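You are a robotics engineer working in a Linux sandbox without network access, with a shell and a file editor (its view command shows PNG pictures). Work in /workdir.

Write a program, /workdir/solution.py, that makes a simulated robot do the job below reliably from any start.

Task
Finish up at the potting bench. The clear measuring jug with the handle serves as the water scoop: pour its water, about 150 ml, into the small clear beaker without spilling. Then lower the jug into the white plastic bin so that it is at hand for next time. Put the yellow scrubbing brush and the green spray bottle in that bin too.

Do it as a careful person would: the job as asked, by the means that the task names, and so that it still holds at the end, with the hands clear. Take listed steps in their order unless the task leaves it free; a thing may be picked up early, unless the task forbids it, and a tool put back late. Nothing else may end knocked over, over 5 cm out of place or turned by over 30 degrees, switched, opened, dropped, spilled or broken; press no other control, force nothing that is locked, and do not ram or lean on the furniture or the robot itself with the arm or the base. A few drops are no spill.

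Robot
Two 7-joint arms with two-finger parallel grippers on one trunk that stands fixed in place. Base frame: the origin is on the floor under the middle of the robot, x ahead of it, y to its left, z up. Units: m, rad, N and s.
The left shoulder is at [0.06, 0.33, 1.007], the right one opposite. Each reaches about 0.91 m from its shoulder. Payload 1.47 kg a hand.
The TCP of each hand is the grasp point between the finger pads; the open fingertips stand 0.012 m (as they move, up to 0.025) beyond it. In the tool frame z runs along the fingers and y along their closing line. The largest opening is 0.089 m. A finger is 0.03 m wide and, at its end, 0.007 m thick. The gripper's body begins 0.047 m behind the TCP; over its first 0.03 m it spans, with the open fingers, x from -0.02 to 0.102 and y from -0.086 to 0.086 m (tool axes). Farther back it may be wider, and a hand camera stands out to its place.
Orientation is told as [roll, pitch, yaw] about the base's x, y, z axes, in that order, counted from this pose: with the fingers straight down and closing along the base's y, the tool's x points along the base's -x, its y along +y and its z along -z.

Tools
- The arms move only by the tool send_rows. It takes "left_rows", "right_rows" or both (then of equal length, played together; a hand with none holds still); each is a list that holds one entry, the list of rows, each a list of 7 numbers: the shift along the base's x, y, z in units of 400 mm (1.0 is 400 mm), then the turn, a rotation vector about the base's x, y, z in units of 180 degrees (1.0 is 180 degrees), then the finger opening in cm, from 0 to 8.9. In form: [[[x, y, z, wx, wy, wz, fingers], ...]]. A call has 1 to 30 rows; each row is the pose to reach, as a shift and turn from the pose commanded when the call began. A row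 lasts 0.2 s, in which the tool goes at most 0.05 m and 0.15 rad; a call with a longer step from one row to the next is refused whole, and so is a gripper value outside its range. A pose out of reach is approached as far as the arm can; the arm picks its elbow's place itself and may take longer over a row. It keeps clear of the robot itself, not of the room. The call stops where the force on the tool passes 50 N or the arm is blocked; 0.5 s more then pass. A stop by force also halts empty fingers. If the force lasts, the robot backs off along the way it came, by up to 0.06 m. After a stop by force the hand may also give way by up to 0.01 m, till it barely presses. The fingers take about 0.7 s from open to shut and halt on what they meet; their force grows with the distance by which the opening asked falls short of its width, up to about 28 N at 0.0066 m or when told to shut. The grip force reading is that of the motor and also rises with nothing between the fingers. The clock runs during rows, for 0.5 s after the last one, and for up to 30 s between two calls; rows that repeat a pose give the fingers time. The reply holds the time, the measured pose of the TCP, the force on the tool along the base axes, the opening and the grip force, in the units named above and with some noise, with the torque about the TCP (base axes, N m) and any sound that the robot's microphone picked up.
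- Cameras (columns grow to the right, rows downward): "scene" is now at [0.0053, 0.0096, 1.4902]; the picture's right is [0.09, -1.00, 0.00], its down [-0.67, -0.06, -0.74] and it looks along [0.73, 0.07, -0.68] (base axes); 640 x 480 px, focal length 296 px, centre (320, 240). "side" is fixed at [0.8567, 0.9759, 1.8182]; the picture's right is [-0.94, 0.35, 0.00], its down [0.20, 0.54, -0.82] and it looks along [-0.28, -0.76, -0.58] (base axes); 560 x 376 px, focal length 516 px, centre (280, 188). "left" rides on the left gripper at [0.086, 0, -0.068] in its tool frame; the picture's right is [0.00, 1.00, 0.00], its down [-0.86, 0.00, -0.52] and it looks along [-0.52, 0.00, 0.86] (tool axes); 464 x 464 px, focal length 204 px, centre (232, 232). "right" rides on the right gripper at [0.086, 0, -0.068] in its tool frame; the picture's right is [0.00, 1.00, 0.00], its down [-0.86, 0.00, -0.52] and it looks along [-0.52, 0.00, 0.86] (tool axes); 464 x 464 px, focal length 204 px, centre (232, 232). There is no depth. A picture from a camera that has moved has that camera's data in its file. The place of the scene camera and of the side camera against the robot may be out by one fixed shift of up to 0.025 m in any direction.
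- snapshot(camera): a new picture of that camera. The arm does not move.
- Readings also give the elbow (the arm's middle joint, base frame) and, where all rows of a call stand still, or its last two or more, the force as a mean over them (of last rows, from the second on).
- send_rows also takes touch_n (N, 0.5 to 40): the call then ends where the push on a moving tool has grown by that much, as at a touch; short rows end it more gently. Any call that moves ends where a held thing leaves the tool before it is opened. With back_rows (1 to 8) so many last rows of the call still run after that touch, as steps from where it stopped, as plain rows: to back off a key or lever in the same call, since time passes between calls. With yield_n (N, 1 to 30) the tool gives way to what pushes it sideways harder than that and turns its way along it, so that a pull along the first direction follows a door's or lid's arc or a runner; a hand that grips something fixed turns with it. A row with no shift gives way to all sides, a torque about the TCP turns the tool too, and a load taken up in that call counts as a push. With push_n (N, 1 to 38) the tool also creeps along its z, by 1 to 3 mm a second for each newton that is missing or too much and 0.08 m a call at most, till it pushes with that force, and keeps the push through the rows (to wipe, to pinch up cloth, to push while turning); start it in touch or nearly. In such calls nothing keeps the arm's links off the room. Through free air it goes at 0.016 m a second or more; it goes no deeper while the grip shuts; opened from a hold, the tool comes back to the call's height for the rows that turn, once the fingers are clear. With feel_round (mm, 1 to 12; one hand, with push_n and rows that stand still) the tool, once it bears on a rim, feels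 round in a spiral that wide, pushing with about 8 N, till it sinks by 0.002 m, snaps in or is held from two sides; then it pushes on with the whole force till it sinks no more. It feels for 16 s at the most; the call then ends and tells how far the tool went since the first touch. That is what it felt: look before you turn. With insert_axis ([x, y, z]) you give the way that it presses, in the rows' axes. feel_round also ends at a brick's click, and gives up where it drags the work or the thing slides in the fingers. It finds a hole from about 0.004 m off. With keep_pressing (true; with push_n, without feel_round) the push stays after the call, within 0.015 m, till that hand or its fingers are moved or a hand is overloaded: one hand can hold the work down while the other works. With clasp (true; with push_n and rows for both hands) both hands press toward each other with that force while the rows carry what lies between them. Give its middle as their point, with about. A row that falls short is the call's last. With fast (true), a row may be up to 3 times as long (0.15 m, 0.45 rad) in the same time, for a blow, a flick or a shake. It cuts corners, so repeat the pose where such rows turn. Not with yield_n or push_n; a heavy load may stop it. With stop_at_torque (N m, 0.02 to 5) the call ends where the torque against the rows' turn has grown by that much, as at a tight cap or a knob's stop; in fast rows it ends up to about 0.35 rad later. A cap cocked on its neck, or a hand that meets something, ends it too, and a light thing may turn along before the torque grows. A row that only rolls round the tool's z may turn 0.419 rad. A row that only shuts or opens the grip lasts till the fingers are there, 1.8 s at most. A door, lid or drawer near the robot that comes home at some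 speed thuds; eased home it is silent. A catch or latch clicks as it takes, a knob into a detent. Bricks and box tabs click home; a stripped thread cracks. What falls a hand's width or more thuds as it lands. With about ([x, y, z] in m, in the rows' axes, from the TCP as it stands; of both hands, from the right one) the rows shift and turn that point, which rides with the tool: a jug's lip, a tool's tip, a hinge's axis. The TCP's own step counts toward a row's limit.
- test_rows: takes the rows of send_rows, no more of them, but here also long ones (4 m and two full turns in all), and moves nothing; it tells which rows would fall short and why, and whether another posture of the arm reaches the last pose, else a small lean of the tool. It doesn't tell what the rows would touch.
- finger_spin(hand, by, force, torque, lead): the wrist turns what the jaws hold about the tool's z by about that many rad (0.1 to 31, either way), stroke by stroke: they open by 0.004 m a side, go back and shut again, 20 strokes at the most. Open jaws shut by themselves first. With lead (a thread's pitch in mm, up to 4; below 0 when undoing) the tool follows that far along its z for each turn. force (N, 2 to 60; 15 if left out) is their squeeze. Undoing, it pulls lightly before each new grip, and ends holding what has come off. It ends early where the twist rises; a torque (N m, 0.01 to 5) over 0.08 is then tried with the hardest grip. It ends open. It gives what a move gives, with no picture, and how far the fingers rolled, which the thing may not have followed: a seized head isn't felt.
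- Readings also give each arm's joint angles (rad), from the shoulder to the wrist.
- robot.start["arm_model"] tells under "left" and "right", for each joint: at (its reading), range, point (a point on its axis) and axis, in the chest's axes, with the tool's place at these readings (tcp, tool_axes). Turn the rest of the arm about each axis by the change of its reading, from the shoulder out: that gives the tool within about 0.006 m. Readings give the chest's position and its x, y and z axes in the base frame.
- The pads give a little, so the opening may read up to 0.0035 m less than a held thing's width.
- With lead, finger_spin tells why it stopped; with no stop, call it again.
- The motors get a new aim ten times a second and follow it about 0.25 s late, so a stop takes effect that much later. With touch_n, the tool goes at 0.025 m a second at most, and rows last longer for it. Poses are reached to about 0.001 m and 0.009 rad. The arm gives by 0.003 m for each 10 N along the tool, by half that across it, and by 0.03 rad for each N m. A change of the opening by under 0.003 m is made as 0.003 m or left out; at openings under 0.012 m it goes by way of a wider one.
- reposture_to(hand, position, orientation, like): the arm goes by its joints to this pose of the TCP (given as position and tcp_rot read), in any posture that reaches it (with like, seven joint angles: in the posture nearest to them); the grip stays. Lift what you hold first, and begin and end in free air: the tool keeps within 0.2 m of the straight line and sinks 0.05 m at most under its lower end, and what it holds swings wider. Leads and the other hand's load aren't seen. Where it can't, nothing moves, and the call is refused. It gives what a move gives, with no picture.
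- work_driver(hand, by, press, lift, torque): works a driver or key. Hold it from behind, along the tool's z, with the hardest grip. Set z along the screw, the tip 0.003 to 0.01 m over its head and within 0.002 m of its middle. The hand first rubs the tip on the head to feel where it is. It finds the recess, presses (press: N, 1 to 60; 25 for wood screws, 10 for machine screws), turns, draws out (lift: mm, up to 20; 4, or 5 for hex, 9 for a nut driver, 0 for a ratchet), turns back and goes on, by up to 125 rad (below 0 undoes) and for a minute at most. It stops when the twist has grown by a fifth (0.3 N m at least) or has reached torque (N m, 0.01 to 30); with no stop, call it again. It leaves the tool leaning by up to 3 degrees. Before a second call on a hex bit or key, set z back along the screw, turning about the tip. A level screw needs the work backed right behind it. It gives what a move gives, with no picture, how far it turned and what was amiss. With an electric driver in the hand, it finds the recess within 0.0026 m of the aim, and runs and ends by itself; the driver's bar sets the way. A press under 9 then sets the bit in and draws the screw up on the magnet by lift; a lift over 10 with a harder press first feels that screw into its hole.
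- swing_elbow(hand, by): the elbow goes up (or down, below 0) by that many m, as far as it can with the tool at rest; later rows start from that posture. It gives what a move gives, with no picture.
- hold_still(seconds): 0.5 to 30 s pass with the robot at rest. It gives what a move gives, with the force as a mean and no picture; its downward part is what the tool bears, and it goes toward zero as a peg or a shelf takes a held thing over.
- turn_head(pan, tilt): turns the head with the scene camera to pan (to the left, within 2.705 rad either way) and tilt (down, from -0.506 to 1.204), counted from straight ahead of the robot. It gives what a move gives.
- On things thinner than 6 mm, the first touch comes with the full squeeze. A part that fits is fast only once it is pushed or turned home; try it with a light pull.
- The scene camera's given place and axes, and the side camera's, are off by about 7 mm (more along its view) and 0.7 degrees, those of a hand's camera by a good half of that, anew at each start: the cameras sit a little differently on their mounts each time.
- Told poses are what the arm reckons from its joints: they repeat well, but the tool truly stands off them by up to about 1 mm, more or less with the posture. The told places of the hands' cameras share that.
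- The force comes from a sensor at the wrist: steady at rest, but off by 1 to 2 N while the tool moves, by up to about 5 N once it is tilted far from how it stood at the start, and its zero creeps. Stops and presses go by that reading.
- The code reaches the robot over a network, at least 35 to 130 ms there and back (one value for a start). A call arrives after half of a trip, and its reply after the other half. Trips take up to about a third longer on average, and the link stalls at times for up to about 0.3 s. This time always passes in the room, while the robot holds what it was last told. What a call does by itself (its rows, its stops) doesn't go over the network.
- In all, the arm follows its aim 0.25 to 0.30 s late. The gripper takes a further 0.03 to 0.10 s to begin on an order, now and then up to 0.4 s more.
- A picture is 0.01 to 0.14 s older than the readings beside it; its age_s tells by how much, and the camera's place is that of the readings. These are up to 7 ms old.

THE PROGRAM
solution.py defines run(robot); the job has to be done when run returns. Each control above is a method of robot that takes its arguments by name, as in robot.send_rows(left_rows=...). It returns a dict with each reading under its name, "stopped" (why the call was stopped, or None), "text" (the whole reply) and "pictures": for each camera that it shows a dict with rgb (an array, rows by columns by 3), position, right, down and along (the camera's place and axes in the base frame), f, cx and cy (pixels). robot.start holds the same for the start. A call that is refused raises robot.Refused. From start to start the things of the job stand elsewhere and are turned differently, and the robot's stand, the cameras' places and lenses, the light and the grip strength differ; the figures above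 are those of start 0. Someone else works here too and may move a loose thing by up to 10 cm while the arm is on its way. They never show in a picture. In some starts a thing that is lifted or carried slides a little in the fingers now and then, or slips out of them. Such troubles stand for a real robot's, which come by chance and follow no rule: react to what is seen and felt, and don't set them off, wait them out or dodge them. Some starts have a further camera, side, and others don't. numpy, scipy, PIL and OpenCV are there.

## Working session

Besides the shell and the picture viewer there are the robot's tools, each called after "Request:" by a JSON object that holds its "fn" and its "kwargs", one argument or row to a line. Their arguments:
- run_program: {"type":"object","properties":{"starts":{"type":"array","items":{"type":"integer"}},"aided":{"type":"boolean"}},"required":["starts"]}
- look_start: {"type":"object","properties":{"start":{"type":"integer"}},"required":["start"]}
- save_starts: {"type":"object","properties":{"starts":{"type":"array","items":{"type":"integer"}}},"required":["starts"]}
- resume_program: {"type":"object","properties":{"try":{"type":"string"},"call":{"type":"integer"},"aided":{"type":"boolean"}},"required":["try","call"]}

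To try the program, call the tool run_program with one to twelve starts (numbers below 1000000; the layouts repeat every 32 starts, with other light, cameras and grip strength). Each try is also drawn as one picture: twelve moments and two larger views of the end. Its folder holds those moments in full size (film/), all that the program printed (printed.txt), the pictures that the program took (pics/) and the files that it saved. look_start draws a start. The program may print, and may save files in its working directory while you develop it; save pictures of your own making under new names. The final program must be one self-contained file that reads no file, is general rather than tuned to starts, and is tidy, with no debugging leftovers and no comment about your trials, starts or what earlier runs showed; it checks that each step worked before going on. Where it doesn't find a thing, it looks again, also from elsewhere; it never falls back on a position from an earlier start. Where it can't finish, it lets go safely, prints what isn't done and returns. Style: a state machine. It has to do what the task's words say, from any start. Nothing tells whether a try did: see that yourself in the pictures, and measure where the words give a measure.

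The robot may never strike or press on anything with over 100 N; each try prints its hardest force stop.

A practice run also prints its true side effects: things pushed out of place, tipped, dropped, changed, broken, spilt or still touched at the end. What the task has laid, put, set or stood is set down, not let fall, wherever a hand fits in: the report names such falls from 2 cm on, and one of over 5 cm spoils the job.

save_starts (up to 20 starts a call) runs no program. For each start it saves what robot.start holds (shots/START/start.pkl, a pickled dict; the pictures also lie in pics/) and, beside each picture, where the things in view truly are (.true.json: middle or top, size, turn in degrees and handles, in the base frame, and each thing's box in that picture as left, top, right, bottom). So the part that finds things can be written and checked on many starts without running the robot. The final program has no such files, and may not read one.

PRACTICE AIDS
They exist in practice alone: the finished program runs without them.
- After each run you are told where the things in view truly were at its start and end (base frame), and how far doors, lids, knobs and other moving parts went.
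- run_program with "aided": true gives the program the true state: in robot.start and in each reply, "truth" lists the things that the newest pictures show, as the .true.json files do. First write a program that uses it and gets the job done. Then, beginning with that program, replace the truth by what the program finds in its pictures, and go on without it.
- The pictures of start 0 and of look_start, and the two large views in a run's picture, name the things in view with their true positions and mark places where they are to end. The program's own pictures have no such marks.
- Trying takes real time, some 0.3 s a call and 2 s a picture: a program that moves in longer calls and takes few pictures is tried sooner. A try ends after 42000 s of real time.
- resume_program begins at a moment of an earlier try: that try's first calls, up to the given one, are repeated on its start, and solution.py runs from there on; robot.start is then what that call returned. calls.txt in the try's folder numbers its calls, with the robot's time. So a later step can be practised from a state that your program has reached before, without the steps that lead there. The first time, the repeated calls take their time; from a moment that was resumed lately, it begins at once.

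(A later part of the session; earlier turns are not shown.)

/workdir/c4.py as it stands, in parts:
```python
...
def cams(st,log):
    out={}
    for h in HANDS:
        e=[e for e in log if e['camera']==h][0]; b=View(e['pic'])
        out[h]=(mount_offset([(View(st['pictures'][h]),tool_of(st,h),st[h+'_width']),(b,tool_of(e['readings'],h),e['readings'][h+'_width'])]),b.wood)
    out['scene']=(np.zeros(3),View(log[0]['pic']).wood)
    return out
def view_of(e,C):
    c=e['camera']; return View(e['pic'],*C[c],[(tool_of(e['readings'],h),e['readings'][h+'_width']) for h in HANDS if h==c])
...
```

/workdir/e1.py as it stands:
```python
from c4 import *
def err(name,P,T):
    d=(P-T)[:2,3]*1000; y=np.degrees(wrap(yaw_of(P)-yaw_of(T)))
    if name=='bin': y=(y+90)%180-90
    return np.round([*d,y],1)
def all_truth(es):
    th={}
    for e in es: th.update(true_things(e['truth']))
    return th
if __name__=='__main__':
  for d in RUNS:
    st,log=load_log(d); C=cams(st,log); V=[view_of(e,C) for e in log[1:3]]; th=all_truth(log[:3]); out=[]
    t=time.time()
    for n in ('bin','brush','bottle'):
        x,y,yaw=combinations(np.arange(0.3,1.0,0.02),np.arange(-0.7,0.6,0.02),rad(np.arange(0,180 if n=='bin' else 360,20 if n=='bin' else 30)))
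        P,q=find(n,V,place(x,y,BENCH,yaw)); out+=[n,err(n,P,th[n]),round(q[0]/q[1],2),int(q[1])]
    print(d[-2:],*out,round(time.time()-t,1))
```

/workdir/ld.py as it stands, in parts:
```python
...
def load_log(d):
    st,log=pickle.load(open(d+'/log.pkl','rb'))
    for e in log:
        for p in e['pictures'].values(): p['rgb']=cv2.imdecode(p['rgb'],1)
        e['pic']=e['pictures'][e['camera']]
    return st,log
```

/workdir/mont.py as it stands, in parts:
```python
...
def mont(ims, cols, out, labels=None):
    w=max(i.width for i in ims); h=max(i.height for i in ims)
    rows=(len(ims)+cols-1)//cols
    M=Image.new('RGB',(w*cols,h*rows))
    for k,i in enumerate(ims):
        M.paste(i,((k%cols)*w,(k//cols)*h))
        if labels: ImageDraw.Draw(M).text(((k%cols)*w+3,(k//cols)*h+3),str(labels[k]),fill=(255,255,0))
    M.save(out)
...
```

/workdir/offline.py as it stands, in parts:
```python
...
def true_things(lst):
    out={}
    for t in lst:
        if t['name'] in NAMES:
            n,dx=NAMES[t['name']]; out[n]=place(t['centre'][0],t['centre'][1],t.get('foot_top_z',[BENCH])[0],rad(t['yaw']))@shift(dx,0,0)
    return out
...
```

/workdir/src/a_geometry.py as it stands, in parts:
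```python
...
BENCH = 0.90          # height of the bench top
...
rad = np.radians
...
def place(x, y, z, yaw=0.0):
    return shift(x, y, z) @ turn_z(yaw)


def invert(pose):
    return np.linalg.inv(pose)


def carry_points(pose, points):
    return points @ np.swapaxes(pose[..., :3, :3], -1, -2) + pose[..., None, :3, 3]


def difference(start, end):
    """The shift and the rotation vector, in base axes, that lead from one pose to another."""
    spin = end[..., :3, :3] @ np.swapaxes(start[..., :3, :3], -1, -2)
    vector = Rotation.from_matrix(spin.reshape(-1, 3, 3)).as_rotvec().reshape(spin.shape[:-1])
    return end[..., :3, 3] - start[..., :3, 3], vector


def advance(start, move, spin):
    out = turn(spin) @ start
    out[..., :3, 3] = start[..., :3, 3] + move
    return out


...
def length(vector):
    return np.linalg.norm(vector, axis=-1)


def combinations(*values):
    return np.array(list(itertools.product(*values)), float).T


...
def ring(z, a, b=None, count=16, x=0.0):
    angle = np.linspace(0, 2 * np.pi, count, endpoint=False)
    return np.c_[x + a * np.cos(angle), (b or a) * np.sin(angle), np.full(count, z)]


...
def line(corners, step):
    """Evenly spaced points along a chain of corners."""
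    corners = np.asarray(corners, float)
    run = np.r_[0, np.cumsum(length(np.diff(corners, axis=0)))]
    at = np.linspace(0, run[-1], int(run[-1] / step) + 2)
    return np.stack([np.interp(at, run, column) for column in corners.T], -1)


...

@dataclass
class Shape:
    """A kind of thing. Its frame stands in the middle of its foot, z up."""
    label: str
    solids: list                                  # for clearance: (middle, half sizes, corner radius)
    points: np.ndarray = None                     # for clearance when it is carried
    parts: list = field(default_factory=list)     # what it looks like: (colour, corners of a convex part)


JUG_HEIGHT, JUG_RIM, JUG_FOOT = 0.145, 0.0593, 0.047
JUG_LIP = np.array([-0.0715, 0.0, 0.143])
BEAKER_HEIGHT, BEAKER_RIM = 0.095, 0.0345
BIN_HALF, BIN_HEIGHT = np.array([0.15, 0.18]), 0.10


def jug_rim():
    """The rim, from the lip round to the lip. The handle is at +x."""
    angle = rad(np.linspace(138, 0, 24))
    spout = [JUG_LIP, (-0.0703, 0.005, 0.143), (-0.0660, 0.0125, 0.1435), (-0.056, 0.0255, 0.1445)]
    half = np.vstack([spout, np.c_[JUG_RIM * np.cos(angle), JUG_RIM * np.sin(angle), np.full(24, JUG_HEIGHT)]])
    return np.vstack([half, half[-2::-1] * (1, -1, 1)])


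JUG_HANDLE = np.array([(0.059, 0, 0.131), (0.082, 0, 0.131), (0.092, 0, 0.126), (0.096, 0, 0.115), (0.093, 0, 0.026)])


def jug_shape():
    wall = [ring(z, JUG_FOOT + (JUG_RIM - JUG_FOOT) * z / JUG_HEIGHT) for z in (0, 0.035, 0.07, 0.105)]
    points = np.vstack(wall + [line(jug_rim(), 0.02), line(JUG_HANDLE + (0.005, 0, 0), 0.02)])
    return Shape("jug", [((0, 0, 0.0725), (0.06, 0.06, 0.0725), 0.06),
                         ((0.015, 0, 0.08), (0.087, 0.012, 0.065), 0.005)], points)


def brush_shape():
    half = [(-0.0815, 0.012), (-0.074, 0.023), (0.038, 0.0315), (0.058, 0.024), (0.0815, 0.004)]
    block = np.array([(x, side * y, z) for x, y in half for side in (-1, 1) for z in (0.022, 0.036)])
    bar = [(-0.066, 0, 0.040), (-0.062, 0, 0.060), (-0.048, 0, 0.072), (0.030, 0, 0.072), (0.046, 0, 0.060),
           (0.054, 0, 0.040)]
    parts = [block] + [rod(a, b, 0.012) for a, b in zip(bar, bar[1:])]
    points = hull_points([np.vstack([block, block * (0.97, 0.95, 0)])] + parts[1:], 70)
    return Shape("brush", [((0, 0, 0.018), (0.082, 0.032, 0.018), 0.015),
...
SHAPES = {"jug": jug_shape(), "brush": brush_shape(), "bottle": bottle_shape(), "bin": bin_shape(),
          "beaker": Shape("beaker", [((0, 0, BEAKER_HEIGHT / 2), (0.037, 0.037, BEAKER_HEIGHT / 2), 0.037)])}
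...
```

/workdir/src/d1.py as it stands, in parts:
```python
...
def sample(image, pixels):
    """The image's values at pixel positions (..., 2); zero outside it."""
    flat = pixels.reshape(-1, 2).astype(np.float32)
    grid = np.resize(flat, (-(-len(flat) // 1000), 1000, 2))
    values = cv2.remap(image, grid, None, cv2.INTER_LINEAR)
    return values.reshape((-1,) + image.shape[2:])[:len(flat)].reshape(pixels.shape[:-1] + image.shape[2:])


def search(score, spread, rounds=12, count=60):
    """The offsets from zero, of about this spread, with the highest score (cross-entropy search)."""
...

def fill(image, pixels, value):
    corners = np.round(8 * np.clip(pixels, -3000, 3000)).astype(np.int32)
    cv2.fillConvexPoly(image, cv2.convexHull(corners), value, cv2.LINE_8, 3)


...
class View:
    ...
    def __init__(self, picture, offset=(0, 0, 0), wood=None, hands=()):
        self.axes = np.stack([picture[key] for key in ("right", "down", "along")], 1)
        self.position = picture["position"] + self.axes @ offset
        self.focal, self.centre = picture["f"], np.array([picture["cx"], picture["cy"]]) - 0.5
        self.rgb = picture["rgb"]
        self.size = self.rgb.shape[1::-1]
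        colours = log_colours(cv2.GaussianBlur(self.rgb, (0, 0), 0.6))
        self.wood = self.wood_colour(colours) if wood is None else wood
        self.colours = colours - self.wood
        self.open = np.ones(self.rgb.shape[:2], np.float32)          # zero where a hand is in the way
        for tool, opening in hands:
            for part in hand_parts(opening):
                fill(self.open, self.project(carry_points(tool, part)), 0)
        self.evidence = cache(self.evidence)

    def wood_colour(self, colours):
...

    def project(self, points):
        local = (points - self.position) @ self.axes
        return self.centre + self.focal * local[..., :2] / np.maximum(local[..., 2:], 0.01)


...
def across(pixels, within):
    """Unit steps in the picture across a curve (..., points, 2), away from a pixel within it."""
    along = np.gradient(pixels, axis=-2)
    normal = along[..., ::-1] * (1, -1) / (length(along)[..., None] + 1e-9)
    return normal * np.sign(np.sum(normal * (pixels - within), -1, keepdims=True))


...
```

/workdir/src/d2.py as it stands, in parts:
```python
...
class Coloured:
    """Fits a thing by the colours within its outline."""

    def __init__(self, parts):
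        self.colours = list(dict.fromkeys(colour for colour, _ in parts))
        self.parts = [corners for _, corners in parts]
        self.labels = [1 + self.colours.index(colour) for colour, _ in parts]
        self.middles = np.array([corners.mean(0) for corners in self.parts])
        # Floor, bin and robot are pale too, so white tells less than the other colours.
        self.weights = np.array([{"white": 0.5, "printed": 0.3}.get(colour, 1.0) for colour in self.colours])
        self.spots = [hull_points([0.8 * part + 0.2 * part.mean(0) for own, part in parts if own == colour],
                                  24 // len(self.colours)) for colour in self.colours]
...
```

View /workdir/v/a.png

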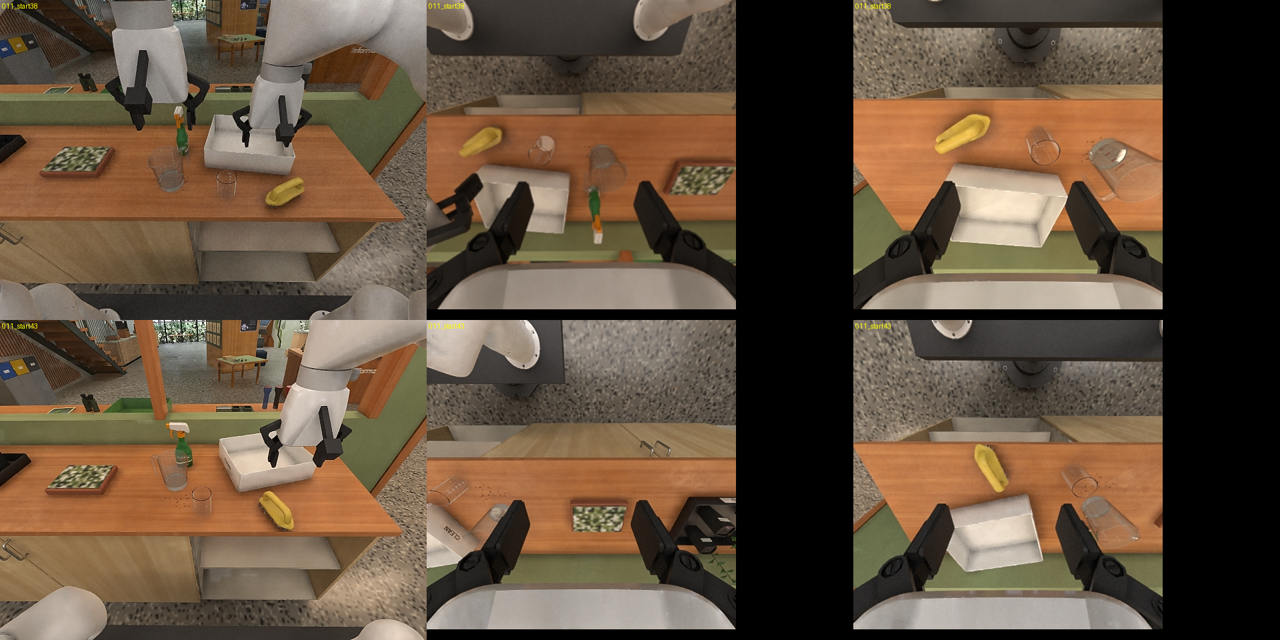

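```bash
cd /workdir && export OMP_NUM_THREADS=1 && cat > g1.py <<'E'
from e1 import *
np.set_printoptions(precision=0,suppress=True,linewidth=220)
def sides(cam,r0,r1,h,zs):
    k=(r1-r0)/h; d=np.hypot(cam[0],cam[1]); rc=r0+k*cam[2]
    if d<=rc: return []
    return [np.c_[(r0+k*zs)*np.cos(a),(r0+k*zs)*np.sin(a),zs] for a in np.arctan2(cam[1],cam[0])+np.array([-1,1])*np.arccos(rc/d)]
R={}
off=np.arange(-7,8)
for d in RUNS:
    st,log=load_log(d); C=cams(st,log)
    for i,e in enumerate(log[:12]):
        if e['camera']=='scene': continue
        v=view_of(e,C); th=true_things(e['truth']); tag='far' if i<3 else 'near' if e['tags'][3]=='look_at' else 'hand' if e['tags'][4]=='take' and 'hand' not in [k[0] for k in R if k[-1]==d] else 'pour' if e['tags'][4]=='pour' and e['camera']==e['errand']['hand'] else None
        if tag is None: continue
        for n in ('jug','beaker'):
            if n not in th or (n=='jug' and tag=='pour') or (n=='beaker' and tag in('near','hand')): continue
            T=th[n]; cam=(invert(T)@np.r_[v.position,1])[:3]
            if n=='jug':
                cur={'rim':[(line(jug_rim(),0.004),(0,0,0.145))],'side':[(s,(0,0,0.07)) for s in sides(cam,JUG_FOOT,JUG_RIM,0.145,np.linspace(0.03,0.13,20))],'foot':[(ring(0,0.047,count=60),(0,0,0))],'water':[(ring(0.022,0.047,count=60),(0,0,0.022))],'handle':[(line(JUG_HANDLE[2:],0.004),(0,0,0.07))],'htop':[(line(JUG_HANDLE[:3],0.004),(0,0,0.07))]}
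            else:
                cur={'rim':[(ring(0.095,0.0345,count=60),(0,0,0.095))],'side':[(s,(0,0,0.05)) for s in sides(cam,0.033,0.033,0.095,np.linspace(0.01,0.085,20))],'foot':[(ring(0,0.033,count=60),(0,0,0))]}
            for cn,cs in cur.items():
                for P,w in cs:
                    px=v.project(carry_points(T,P)); nm=across(px,v.project(carry_points(T,np.array([w],float))))
                    S=px[:,None]+off[:,None]*nm[:,None]; c=sample(v.colours,S); o=sample(v.open,S).min(1)>0.99
                    ok=o&(np.abs(c[:,-1,0])<0.2)&(np.abs(c[:,-1,1])<0.25)
                    halves={'':ok}
                    if cn in('rim','foot','water'):
                        far=(P[:,:2]@cam[:2])<0; halves={'-far':ok&far,'-near':ok&~far}
                    for hn,m in halves.items():
                        if m.sum()>3: R.setdefault((tag,n,cn+hn),[]).append(c[m]-c[m][:,-2:].mean(1,keepdims=True))
for k in sorted(R):
    c=np.median(np.vstack(R[k]),0)*100; print('%-28s'%(' '.join(k)),'g',(c[:,1]-c[:,0]).round().astype(int),'L',c[:,2].round().astype(int))
E
python3 g1.py
```

```text
far beaker foot-far          g [12 12 12 11 11 12 13 12 10  6  4  2  1  0  0] L [-8 -7 -7 -7 -6 -4 -1  1  0 -1 -1 -1  0  0  0]
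far beaker foot-near         g [20 20 21 21 20 20 19 15  8  3  1  0  0  0  0] L [-8 -8 -7 -6 -5 -4 -2 -2 -3 -4 -4 -3 -1  0  0]
far beaker rim-far           g [ 8  8  9 11 11 10  6  6  6  3  1  0  0  0  0] L [  2   2   3   3   2  -5 -11  -8  -1   0   0   0   0   0   0]
far beaker rim-near          g [1 1 1 3 4 6 7 5 5 5 3 2 0 0 0] L [ 1  1  2  2  2  1 -2 -9 -8 -1  1  1  0  0  0]
far beaker side              g [16 17 20 22 26 30 31 26 15  6  2  0  0  0  0] L [-4 -3 -1  1  3  5  7  5  1 -1 -1 -1  0  0  0]
far jug foot-far             g [33 33 33 32 32 30 29 27 26 24 21 16  9  2 -2] L [8 8 7 7 6 7 7 6 5 2 0 0 0 0 0]
far jug foot-near            g [54 54 54 53 52 47 36 24 13  7  3  1  1  0  0] L [ 0  1  1  1  1  1 -1 -3 -3 -3 -2 -1 -1  0  0]
far jug handle               g [ 5  6  7  9 11 13 15 17 17 14 10  7  3  1 -1] L [-1 -1 -2 -3 -3 -3 -2 -1 -1 -2 -3 -2 -1  0  0]
far jug htop                 g [-3 -1  4 13 21 25 26 24 24 24 22 18 11  3 -3] L [ 0  0  0  2  6 10 11 11 10 10  9  6  2  0  0]
far jug rim-far              g [21 21 21 21 21 20 19 16  9  4  2  1  0  0  0] L [1 0 1 1 1 2 4 5 3 2 2 1 1 0 0]
far jug rim-near             g [12 11 10  9  9 11 13 13 10  6  3  2  1  0  0] L [ 2  1  0 -1 -2 -3 -2 -1 -1  0  0  0  0  0  0]
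far jug side                 g [37 34 31 27 22 16 11  6  5  3  2  1  0  0  0] L [ -3  -5  -8 -12 -17 -20 -21 -17 -10  -3  -1   0   0   0   0]
far jug water-far            g [34 35 35 36 37 37 37 34 26 16  8  3  1  0  0] L [ 7  8  8  8  8  7  6  3  0 -1 -1 -1 -1  0  0]
far jug water-near           g [45 44 42 41 39 37 34 30 26 21 13  8  4  1 -1] L [-1 -1 -2 -3 -4 -6 -7 -7 -4 -2 -2 -1 -1  0  0]
hand jug foot-far            g [2 1 1 1 1 0 1 0 0 1 1 0 1 0 0] L [ 2  2  2  2  3  3  3  3  3  1  0 -1 -1  0  0]
hand jug foot-near           g [40 40 40 39 40 40 40 39 33 27 20 11  5  1 -1] L [10  9  8  8  7  8  4  3  5  2  0  0  0  0  0]
hand jug handle              g [ 5  5  5  4  4  4  7  9 11  7  4  2  1  0  0] L [ 8  8  7  6  7  6  9 15 15 10  5  2  0  0  0]
hand jug htop                g [2 1 1 1 1 2 1 1 1 1 1 0 0 0 0] L [-2 -3 -2 -3 -2 -3 -2 -2 -1  0  0 -1  0  0  0]
hand jug rim-far             g [15 15 15 15 16 16 18 21 23 22 20 13  7  1 -1] L [-1 -1 -1 -1 -1  0  1  3  6  7  6  3  1  0  0]
hand jug rim-near            g [10 10 10 12 15 21 26 30 28 22 14  8  3  1 -1] L [-8 -8 -7 -7 -6 -3  0  3  1  1  0  0  0  0  0]
hand jug side                g [55 54 55 54 55 51 44 35 25 16 10  6  2  0  0] L [ -2  -6  -8 -10 -11 -13 -12 -13 -10  -4  -2  -1  -1   0   0]
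hand jug water-far           g [29 29 29 30 31 32 34 37 38 38 33 26 16  4 -4] L [14 14 14 14 14 12 10  7  4  2 -3 -3 -1  0  0]
hand jug water-near          g [48 48 49 49 50 51 51 50 46 37 24 13  5  1 -1] L [18 18 18 17 18 17 11  5  2 -1 -1  0  0  0  0]
near jug foot-far            g [20 20 20 20 20 20 21 23 26 28 28 23 16  5 -5] L [11 11 11 11 11 11 12 12 12  8  2 -1 -1  0  0]
near jug foot-near           g [44 44 44 44 45 46 46 45 40 29 18  9  3  1 -1] L [ 6  6  6  5  5  5  6  5  2 -1 -2 -1 -1  0  0]
near jug handle              g [18 18 17 16 13 11 10  9  7  7  5  4  3  1 -1] L [16 14 13 11  9  7  5  3  1  0 -1 -1 -1  0  0]
near jug htop                g [ 2  3  2  3  1  0  0  0  0  0  0 -1 -1  0  0] L [-5 -3 -2 -3 -2 -2 -2 -2 -1 -1  0  0  0  0  0]
near jug rim-far             g [19 19 19 19 20 23 26 25 16  7  3  1  0  0  0] L [0 0 0 0 1 3 8 9 5 2 1 0 0 0 0]
near jug rim-near            g [15 14 13 16 22 30 34 30 20 10  4  1  0  0  0] L [-10 -11 -12 -13 -13  -9  -4  -2  -2  -1   0   0   0   0   0]
near jug side                g [47 48 49 52 55 58 56 45 28 15  7  2  1  0  0] L [ -1  -1  -2  -3  -4  -7  -6  -8 -10  -4  -2  -1  -1   0   0]
near jug water-far           g [33 33 34 35 38 41 42 42 38 28 16  6  2  0  0] L [ 7  7  8  8  8  7  3 -2 -3 -1  0  0  0  0  0]
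near jug water-near          g [43 43 43 44 45 46 47 45 41 31 18  9  3  1 -1] L [ 8  8  8  7  6  6  5  2 -1 -1 -1 -1 -1  0  0]
pour beaker foot-far         g [ 7  7  7  7  8 10 12 13  9  4  2  1  0  0  0] L [-8 -7 -7 -6 -5 -3  0  2  0 -1 -1 -1 -1  0  0]
pour beaker foot-near        g [22 22 21 21 19 18 16 13  8  4  2  1  1  0  0] L [-4 -3 -1  0  2  3  3  2 -1 -4 -4 -3 -2  0  0]
pour beaker rim-far          g [11 12 13 15 19 21 21 21 17 13  7  2  1  0  0] L [  4   4   2   0  -6 -19 -28 -22 -11  -2   0   0   0   0   0]
pour beaker rim-near         g [18 19 21 22 24 25 24 22 18 13  8  3  1  0  0] L [  2   3   2   2   0  -7 -17 -20 -13  -3  -1   0   0   0   0]
pour beaker side             g [29 34 35 36 35 34 30 25 20 11  5  2  1  0  0] L [-4 -4 -2  0  2  1 -1 -1 -2 -2 -1 -1 -1  0  0]
```

```bash
cd /workdir && export OMP_NUM_THREADS=1 && python3 - <<'E'
s=open('src/a_geometry.py').read()
s=s.replace("0.145, 0.0593, 0.047","0.145, 0.0593, 0.0495")
open('src/a_geometry.py','w').write(s)
s=open('src/d1.py').read()
s=s.replace("        self.evidence = cache(self.evidence)\n","        self.evidence, self.slopes = cache(self.evidence), cache(self.slopes)\n")
s=s.replace("    def project(self, points):",'''    def slopes(self, blur):
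        """Per pixel, two vectors of length up to 1: toward more veil of clear plastic, and toward the darker.

        A clear wall makes what is behind it greyer; it lightens what is dark and dims what is light.
        """
        def slope(image):
            image = cv2.GaussianBlur(image, (0, 0), blur)
            return (0.5 + 0.5 * blur) * np.dstack(np.gradient(image)[::-1])

        def level(vectors, noise):
            return vectors / np.sqrt(cv2.GaussianBlur(np.sum(vectors ** 2, -1), (0, 0), blur) + noise ** 2)[..., None]

        red, blue, green = np.moveaxis(self.colours, -1, 0)
        lighter = slope(blue + green)
        speckle = cv2.medianBlur(np.uint8(np.minimum(1000 * length(lighter), 255)), 19) / np.float32(1000)
        calm = (1 / (1 + (speckle / 0.02) ** 2))[..., None]
        way = np.tanh((0.6 - cv2.GaussianBlur(blue + green, (0, 0), 3)) / 0.2)[..., None]
        slopes = np.dstack([level(slope(blue - red) + 0.7 * way * calm * lighter, 0.03),
                            level(-calm * slope(green), 0.02)])
        return slopes * cv2.erode(self.open, np.ones((5, 5)))[..., None]

    def project(self, points):''')
open('src/d1.py','w').write(s)
s=open('src/d2.py').read()
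a=s.index("LOOKS =")
s=s[:a]+'''@dataclass
class Curve:
    """A line that shows on a clear thing."""
    points: np.ndarray
    within: tuple            # a point on its inner side
    half_width: float        # of the ridge that it makes
    outer: float             # weight of the edge on its outer side,
    inner: float             # and of that on its inner side
    dark: bool = False       # a dark line, and not a veil


class Clear:
    """Fits a clear, round vessel by its edges."""
    round = True

    def __init__(self, foot, rim, height, curves, side_weight):
        self.foot, self.flare, self.height = foot, (rim - foot) / height, height
        self.curves, self.side_weight = curves, side_weight

    def sides(self, view, poses):
        """The two lines along which the wall turns away from the camera."""
        x, y, z = carry_points(invert(poses), view.position[None])[:, 0].T
        heights = self.height * np.linspace(0.2, 0.9, 6)
        radii = self.foot + self.flare * heights
        for side in (-1, 1):
            grazing = np.arccos(np.clip((self.foot + self.flare * z) / np.hypot(x, y), -1, 1))
            angle = (np.arctan2(y, x) + side * grazing)[:, None]
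            points = np.stack(np.broadcast_arrays(radii * np.cos(angle), radii * np.sin(angle), heights), -1)
            yield Curve(points, (0, 0, self.height / 2), 0.0, self.side_weight * (grazing > 0)[:, None], 0.0)

    def match(self, view, poses, step):
        scale = view.focal / length(carry_points(poses, np.array([[0, 0, self.height]])).mean((0, 1)) - view.position)
        blur = 0.7 * 1.7 ** round(np.log(max(step * scale / 0.7, 1)) / np.log(1.7))
        sums = np.zeros((len(poses), 2))
        for curve in [*self.curves, *self.sides(view, poses)]:
            points = carry_points(poses, curve.points)
            pixels = view.project(points)
            normal = across(pixels, view.project(carry_points(poses, np.array([curve.within], float))))
            reach = np.hypot(0.9 + 0.6 * blur, curve.half_width * view.focal / length(points - view.position))
            reach = (curve.half_width > 0) * reach[..., None] * normal
            slopes = view.slopes(blur)
            for side, weight in ((1, curve.outer), (-1, curve.inner)):
                if np.any(weight):
                    seen = sample(slopes, pixels + side * reach)[..., 2 * curve.dark:][..., :2]
                    sums[:, 0] -= side * (weight * np.sum(seen * normal, -1)).sum(1)
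            sums[:, 1] += ((curve.outer + curve.inner) * sample(view.open, pixels)).sum(1)
        return sums

    def rough(self, view, poses):
        return self.match(view, poses, 0.003)[:, 0]

    def fine(self, view, poses):
        return self.match(view, poses, 0.0006)


def jug_look():
    rim = line(jug_rim(), 0.008) - (0, 0, 0.001)
    return Clear(JUG_FOOT, JUG_RIM, JUG_HEIGHT, [
        Curve(rim * (0.99, 0.99, 1), (0, 0, JUG_HEIGHT), 0.0012, 1.0, 0.6),
        Curve(ring(0.0, JUG_FOOT, count=20), (0, 0, 0), 0.0, 0.6, 0.0),
        Curve(ring(0.022, JUG_FOOT, count=20), (0, 0, 0.022), 0.0, 0.6, 0.0),
        Curve(line(JUG_HANDLE, 0.012), (0, 0, 0.07), 0.006, 1.0, 1.0)], 0.5)


def beaker_look():
    rim = ring(BEAKER_HEIGHT - 0.001, BEAKER_RIM - 0.0005, count=30)
    return Clear(0.034, 0.034, BEAKER_HEIGHT, [
        Curve(rim, (0, 0, BEAKER_HEIGHT), 0.0008, 1.0, 1.0, dark=True),
        Curve(ring(0.0, 0.034, count=16), (0, 0, 0), 0.0, 0.7, 0.0)], 1.0)


LOOKS = {name: Coloured(SHAPES[name].parts) for name in ("bin", "brush", "bottle")}
LOOKS.update(jug=jug_look(), beaker=beaker_look())


def slid(pose, offsets):
    """The pose shifted along x and y and turned about the vertical."""
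    x, y, yaw = offsets.T
    return advance(pose, np.c_[x, y, 0 * x], np.c_[0 * x, 0 * x, yaw])


def fit(name, views, poses):
    return sum(LOOKS[name].fine(view, poses) for view in views)


def settle(name, views, pose, spread, rounds):
    best, score = search(lambda offsets: fit(name, views, slid(pose, offsets))[:, 0], spread, rounds, 36)
    return score, slid(pose, best[None])[0]


def find(name, views, spots, turns):
    look = LOOKS[name]

    def likeliest(poses, count):
        scores = np.concatenate([sum(look.rough(view, part) for view in views)
                                 for part in np.array_split(poses, len(poses) // 2000 + 1)])
        return poses[np.argsort(-scores)[:count]]

    if look.round:
        spots = likeliest(spots, 20)
    poses = likeliest(np.concatenate([slid(spots, np.tile((0, 0, yaw), (len(spots), 1))) for yaw in turns]), 200)
    poses = poses[np.argsort(-fit(name, views, poses)[:, 0])]
    tries = []
    while len(poses) and len(tries) < 4:
        tries.append(settle(name, views, poses[0], (0.005, 0.005, 0.12), 5))
        move, spin = difference(poses[0], poses)
        poses = poses[(length(move) > 0.03) | (length(spin) > 0.5)]
    pose = max(tries, key=lambda pair: pair[0])[1]
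    pose = settle(name, views, pose, (0.002, 0.002, 0.05), 7)[1]
    return pose, fit(name, views, pose[None])[0]
'''
s=s.replace('''by the colours within its outline."""
''','''by the colours within its outline."""
    round = False
''')
open('src/d2.py','w').write(s)
E
cat > e4.py <<'E'
from e1 import *
for d in RUNS:
    st,log=load_log(d); C=cams(st,log); V=[view_of(e,C) for e in log[1:3]]; th=all_truth(log[:3]); t=time.time()
    x,y=combinations(np.arange(0.33,0.9,0.008),np.arange(-0.6,0.6,0.008)); print(d[-2:],end=' ')
    for n in ('jug','beaker'):
        P,q=find(n,V,place(x,y,BENCH),rad(np.arange(0,360,10)) if n=='jug' else [0]); print(n,err(n,P,th[n]),round(q[0]/q[1],2),end=' ')
    print(round(time.time()-t,1),end=' ')
    for i,e in enumerate(log[:12]):
        n='jug' if e['tags'][3:5]==['look_at','approach'] else 'beaker' if e['tags'][3:5]==['check_hold','pour'] else None
        T=true_things(e['truth']).get(n)
        if T is None: continue
        x,y=combinations(np.arange(-.12,.121,0.006),np.arange(-.12,.121,0.006))
        P,q=find(n,[view_of(e,C)],slid(T,np.c_[x,y,0*x]+(0.003,0.002,0.1)),rad(np.arange(0,360,10)) if n=='jug' else [0]); print(' |',i,n[0],err(n,P,T)[:3 if n=='jug' else 2],round(q[0]/q[1],2),end='')
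    print()
E
python3 e4.py
```

```text
33 jug [ 1.2 -0.2  1.8] 0.54 beaker [  1.9  -0.  108.3] 0.64 1.1  | 3 j [ 1.  -0.1 -1.4] 0.79 | 4 j [ 1.4 -0.  -0.5] 0.71 | 9 b [0.9 0.3] 0.6 | 10 b [0.8 0.5] 0.46 | 11 b [ 0.8 -0.2] 0.52
34 jug [-0.3  0.9 -3.7] 0.61 beaker [-2.2  0.9 73.4] 0.56 1.1  | 3 j [-0.1  0.2 -0.4] 0.82 | 4 j [ 0.   0.2 -0.2] 0.74 | 9 b [-1.3 -0.6] 0.51 | 10 b [-0.5  1. ] 0.54 | 11 b [-0.7 -0.1] 0.44
35 jug [ 0.2 -1.2 -0.3] 0.5 beaker [-1.6  0.1  3.2] 0.49 1.0  | 3 j [ 0.3 -0.5  1.1] 0.82 | 4 j [ 0.4 -0.2  0.1] 0.77 | 9 b [-0.5 -0.1] 0.6 | 10 b [-0.7  0.1] 0.46 | 11 b [-0.5  0. ] 0.52
36 jug [ 0.1 -4.9  1.7] 0.43 beaker [  -1.7   -3.7 -113.3] 0.48 1.0  | 3 j [-1.4 -0.4 -0.6] 0.84 | 4 j [  -0.9   -1.1 -165.9] 0.62 | 9 b [-1.7  0. ] 0.66 | 10 b [-83.6  84. ] 0.24 | 11 b [-1.7  0.1] 0.6
37 jug [-3.  -8.7 -0.5] 0.36 beaker [ -0.6  -2.4 -16.8] 0.5 1.1  | 3 j [-0.5 -1.1  2.9] 0.65 | 4 j [-1.1 -0.4  3.2] 0.63 | 9 b [ 0.8 -0.1] 0.64 | 10 b [-97.2  47.6] 0.21 | 11 b [ 0.1 -0.2] 0.46
38 jug [ 0.5 -1.4  0.1] 0.47 beaker [ -1.4  -0.3 -65.9] 0.48 1.1  | 3 j [ 0.5  0.8 -0.3] 0.77 | 4 j [  0.9   0.8 165.8] 0.54 | 9 b [0.9 1.1] 0.57 | 10 b [-13.4 -65.3] 0.16 | 11 b [-115.4    5. ] 0.2
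39 jug [-354.9 -259.9  -45.8] 0.26 beaker [ -0.3  -1.4 155.4] 0.47 1.1  | 3 j [ 0.5 -1.  -0.6] 0.8 | 4 j [ 0.5 -0.8  0.2] 0.76 | 9 b [-1.3 -1.7] 0.57 | 10 b [ 78.5 120.7] 0.17 | 11 b [-1.6 -1.3] 0.43
40 jug [-0.6  2.5 -0.8] 0.4 beaker [-0.6  1.2 69.3] 0.51 1.0  | 3 j [0.5 1.7 2. ] 0.72 | 4 j [0.9 1.2 2.4] 0.61 | 9 b [1.5 0. ] 0.58 | 10 b [ 0.  -0.2] 0.64 | 11 b [ 1.9 -0.1] 0.52
42 jug [3.4 0.7 1.2] 0.33 beaker [ 0.6  3.9 60.4] 0.46 1.0  | 3 j [-1.  -0.3  3.3] 0.69 | 4 j [ -0.2  -0.3 -32.2] 0.6
43 jug [ 2.7 -0.7 -4.1] 0.4 beaker [  0.9  -0.2 164.2] 0.48 1.0  | 3 j [ 0.1 -0.1 -0.6] 0.73 | 4 j [-0.7  0.3  3.8] 0.65 | 9 b [-0.6  1. ] 0.67 | 10 b [15.7 65.1] 0.24 | 11 b [-0.6  0.6] 0.61
50 jug [1.5 0.6 4.2] 0.43 beaker [ -1.6   0.9 157. ] 0.44 1.0  | 3 j [1.9 0.3 0.8] 0.77 | 4 j [1.4 0.3 0.3] 0.79 | 9 b [ 0.3 -2.2] 0.57 | 10 b [ 1.3 -2.3] 0.37 | 11 b [ 0.2 -2.3] 0.46
60 jug [-1.1 -0.9 -2.8] 0.41 beaker [  2.3   1.2 151.9] 0.39 1.0  | 3 j [0.3 0.5 2. ] 0.58 | 4 j [-0.2 -0.   0.3] 0.6 | 9 b [ 0.5 -2.5] 0.53 | 10 b [ 18.1 124.8] 0.17 | 11 b [48.1 91. ] 0.17
```

```bash
cd /workdir && export OMP_NUM_THREADS=1 && cat > e5.py <<'E'
from e1 import *
def draw(v,n,T,col=(0,120,255),im=None):
    im=v.rgb.copy() if im is None else im
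    for c in LOOKS[n].curves:
        for p in v.project(carry_points(T,c.points)): cv2.circle(im,tuple(np.round(p).astype(int).tolist()),0,col,-1)
    return im
if __name__=='__main__':
  ims=[];lab=[]
  for k,i,n in ((3,10,'beaker'),(4,10,'beaker'),(5,10,'beaker'),(5,11,'beaker'),(6,10,'beaker'),(11,10,'beaker'),(3,4,'jug'),(8,4,'jug')):
    st,log=load_log(RUNS[k]); C=cams(st,log); v=view_of(log[i],C); T=true_things(log[i]['truth'])[n]
    s,P=settle(n,[v],T,(0.002,0.002,0.03),6); q=fit(n,[v],P[None])[0]
    ims.append(Image.fromarray(draw(v,n,P))); lab.append(f'{RUNS[k][-2:]} {err(n,P,T)} {q.round(0)}')
  mont(ims,4,'v/a.png',lab); print(lab)
E
python3 e5.py
```

```text
['36 [-1.6  0.4 -3.3] [39. 72.]', '37 [-0.3 -0.3 -1.7] [33. 75.]', '38 [ 1.9 -0.2 -3.3] [33. 69.]', '38 [ 1.1  1.2 -3.8] [42. 83.]', '39 [-1.7 -1.8 -0.9] [36. 83.]', '60 [ 0.2 -2.3  5.3] [43. 83.]', '36 [-0.5 -0.8  0.7] [81. 93.]', '42 [-0.7 -0.1 -2.3] [ 73. 119.]']
```

View /workdir/v/a.png

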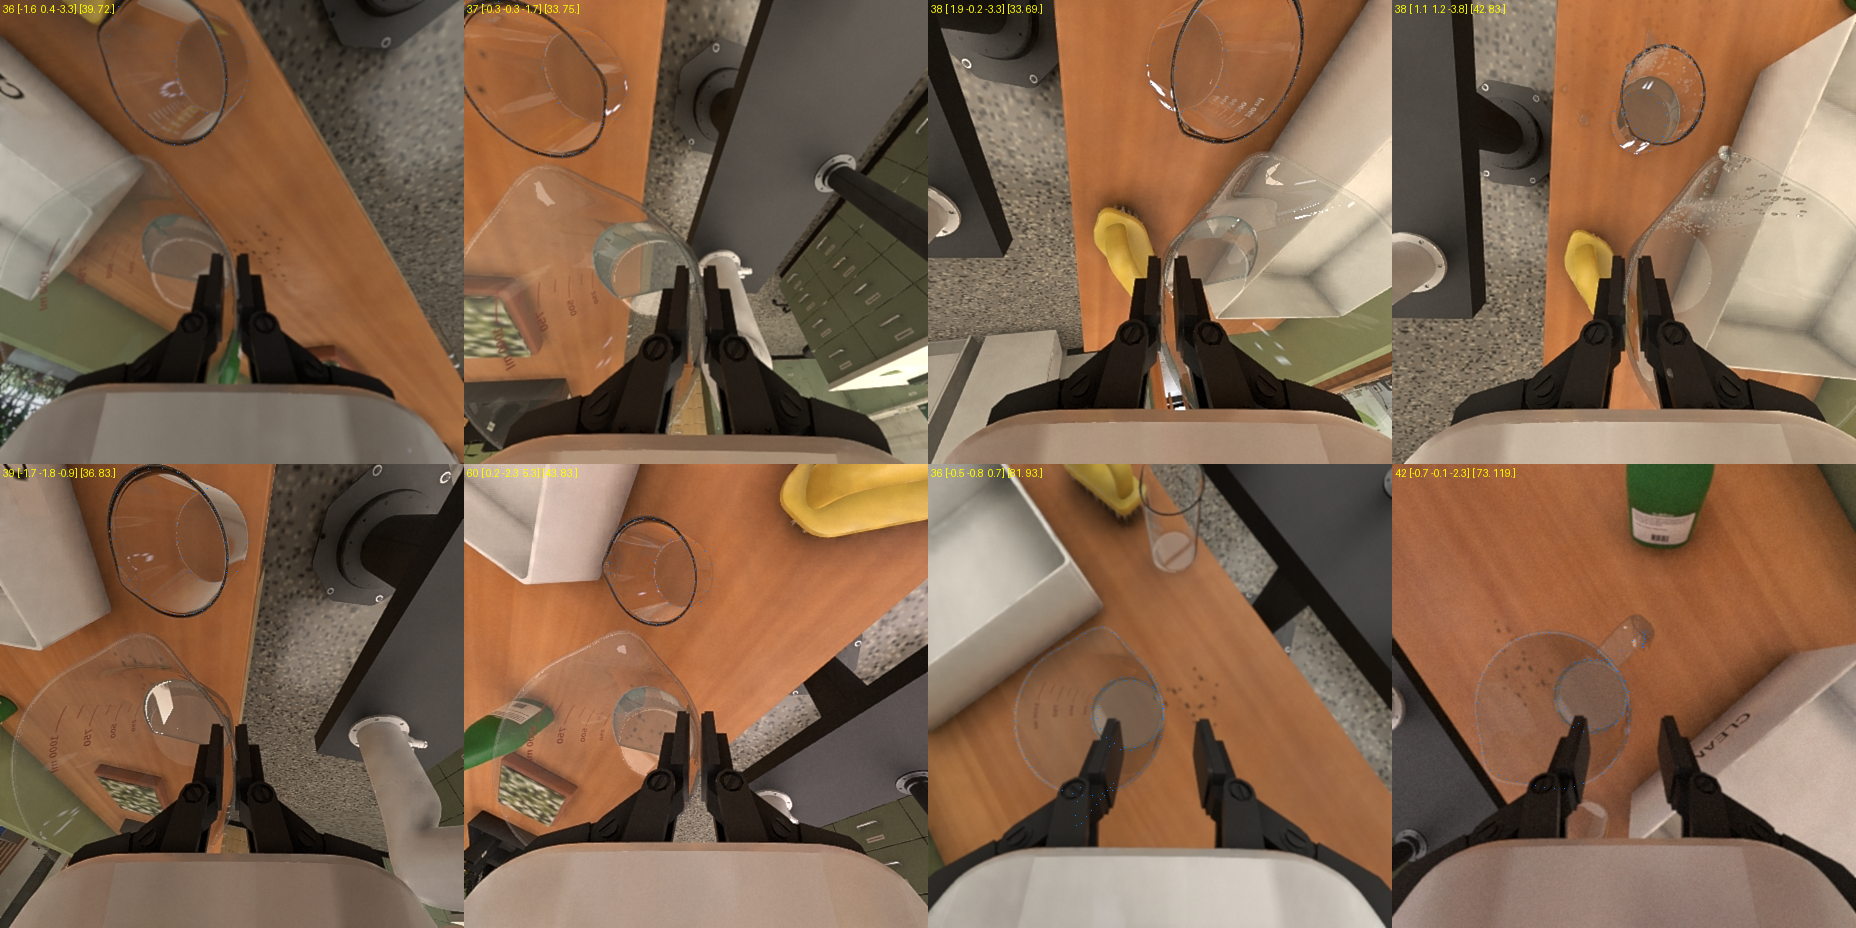

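```bash
cd /workdir && export OMP_NUM_THREADS=1 && python3 - <<'E'
s=open('src/d1.py').read()
a=s.index("        def slope(image):"); b=s.index("    def project(self, points):")
s=s[:a]+'''        def level(vectors, noise):
            return vectors / np.sqrt(cv2.GaussianBlur(np.sum(vectors ** 2, -1), (0, 0), blur) + noise ** 2)[..., None]

        red, blue, green = np.moveaxis(self.colours, -1, 0)
        way = np.tanh((0.6 - cv2.GaussianBlur(blue + green, (0, 0), 3)) / 0.2)[..., None]
        slopes = np.dstack([level(slope(blue - red, blur) + 0.7 * way * self.calm * slope(blue + green, blur), 0.03),
                            level(-self.calm * slope(green, blur), 0.02)])
        return slopes * cv2.erode(self.open, np.ones((5, 5)))[..., None]

    @cached_property
    def calm(self):
        """Per pixel: 1 on plain surfaces, less on speckled ones."""
        speckle = np.uint8(np.minimum(1000 * length(slope(self.colours[..., 1] + self.colours[..., 2], 0.7)), 255))
        return 1 / (1 + (cv2.medianBlur(speckle, 19)[..., None] / np.float32(20)) ** 2)

'''+s[b:]
s=s.replace("def fill(image",'''def slope(image, blur):
    return (0.5 + 0.5 * blur) * np.dstack(np.gradient(cv2.GaussianBlur(image, (0, 0), blur))[::-1])


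def fill(image''')
open('src/d1.py','w').write(s)
s=open('src/d2.py').read()
s=s.replace("""    if look.round:
        spots = likeliest(spots, 20)
""","""    if look.round:
        spots = likeliest(spots, 30)
        nudges = combinations(*[np.linspace(-0.003, 0.003, 5)] * 2, [0]).T
        spots = np.concatenate([slid(spot, nudges) for spot in spots])
        spots = spots[np.argsort(-fit(name, views, spots)[:, 0])[:12]]
""")
open('src/d2.py','w').write(s)
E
python3 e4.py
```

```text
33 jug [ 1.2 -0.3  1.7] 0.54 beaker [  1.8  -0.1 132.2] 0.64 1.1  | 3 j [ 1.  -0.1 -1.3] 0.79 | 4 j [ 1.4 -0.  -0.5] 0.71 | 9 b [0.9 0.3] 0.6 | 10 b [0.5 0.5] 0.46 | 11 b [ 0.9 -0.2] 0.52
34 jug [-0.2  0.9 -3.8] 0.61 beaker [-2.2  0.9 73.9] 0.56 1.1  | 3 j [-0.1  0.1 -0.5] 0.82 | 4 j [ 0.   0.2 -0.2] 0.74 | 9 b [-1.3 -0.6] 0.51 | 10 b [-0.6  0.9] 0.56 | 11 b [-2.1  1.2] 0.44
35 jug [ 0.2 -1.1 -0.2] 0.5 beaker [-1.6  0.2  3.2] 0.49 1.0  | 3 j [ 0.3 -0.5  1.2] 0.82 | 4 j [ 0.5 -0.2  0.1] 0.77 | 9 b [-0.4 -0.2] 0.61 | 10 b [-0.5  0.2] 0.46 | 11 b [-0.6 -0. ] 0.53
36 jug [ 0.1 -4.9  1.6] 0.43 beaker [  -1.6   -3.7 -101.3] 0.49 1.1  | 3 j [-1.4 -0.5 -0.5] 0.84 | 4 j [-0.8 -0.8  0.6] 0.87 | 9 b [-1.7  0.1] 0.66 | 10 b [-1.4  0.3] 0.55 | 11 b [-1.7  0.2] 0.6
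37 jug [-3.  -8.7 -0.5] 0.36 beaker [ -0.6  -2.5 -16.9] 0.5 1.0  | 3 j [-0.5 -1.2  2.7] 0.65 | 4 j [-1.  -0.4  3. ] 0.63 | 9 b [ 0.8 -0.1] 0.63 | 10 b [-0.3 -0.3] 0.44 | 11 b [ 0.  -0.2] 0.47
38 jug [ 0.3 -1.3  0.4] 0.47 beaker [ -1.5  -0.3 -54. ] 0.48 1.1  | 3 j [ 0.5  0.9 -0.3] 0.77 | 4 j [0.8 0.9 0.5] 0.72 | 9 b [0.8 1.1] 0.57 | 10 b [ 2.1 -0.2] 0.47 | 11 b [1.1 1.2] 0.51
39 jug [-354.9 -259.6  -79.8] 0.26 beaker [ -0.4  -1.4 154.8] 0.46 1.1  | 3 j [ 0.5 -0.9 -0.4] 0.8 | 4 j [ 0.5 -0.8  0.3] 0.76 | 9 b [-1.1 -1.7] 0.58 | 10 b [-1.6 -1.7] 0.44 | 11 b [-1.7 -1.3] 0.43
40 jug [-0.7  2.7 -0.6] 0.4 beaker [-0.4  1.1 96.3] 0.51 1.1  | 3 j [0.7 1.6 2.1] 0.72 | 4 j [0.9 1.3 2.3] 0.6 | 9 b [1.5 0. ] 0.58 | 10 b [-0.  -0.3] 0.64 | 11 b [ 1.9 -0.1] 0.52
42 jug [3.5 0.6 1.3] 0.33 beaker [ 0.6  3.8 60.4] 0.46 1.1  | 3 j [-1.  -0.4  3.4] 0.69 | 4 j [-0.7 -0.  17. ] 0.61
43 jug [ 2.9 -0.7 -4. ] 0.4 beaker [  1.1  -0.1 153.8] 0.48 1.0  | 3 j [ 0.  -0.1 -0.7] 0.73 | 4 j [-0.3 -0.4 -2.6] 0.65 | 9 b [-0.7  0.9] 0.67 | 10 b [0.7 1. ] 0.61 | 11 b [-0.6  0.6] 0.61
50 jug [1.4 0.7 4. ] 0.43 beaker [ -1.6   0.7 175. ] 0.44 1.1  | 3 j [1.9 0.2 0.8] 0.77 | 4 j [1.4 0.4 0.3] 0.79 | 9 b [ 0.3 -2.2] 0.57 | 10 b [ 1.4 -2.3] 0.38 | 11 b [ 0.2 -2.2] 0.46
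60 jug [-1.1 -0.7 -2.8] 0.41 beaker [  2.2   1.3 151.8] 0.39 1.1  | 3 j [0.3 0.5 2. ] 0.58 | 4 j [-0.2  0.   0.4] 0.6 | 9 b [ 0.5 -2.5] 0.53 | 10 b [ 0.2 -2.4] 0.52 | 11 b [ 0.2 -2.5] 0.42
```

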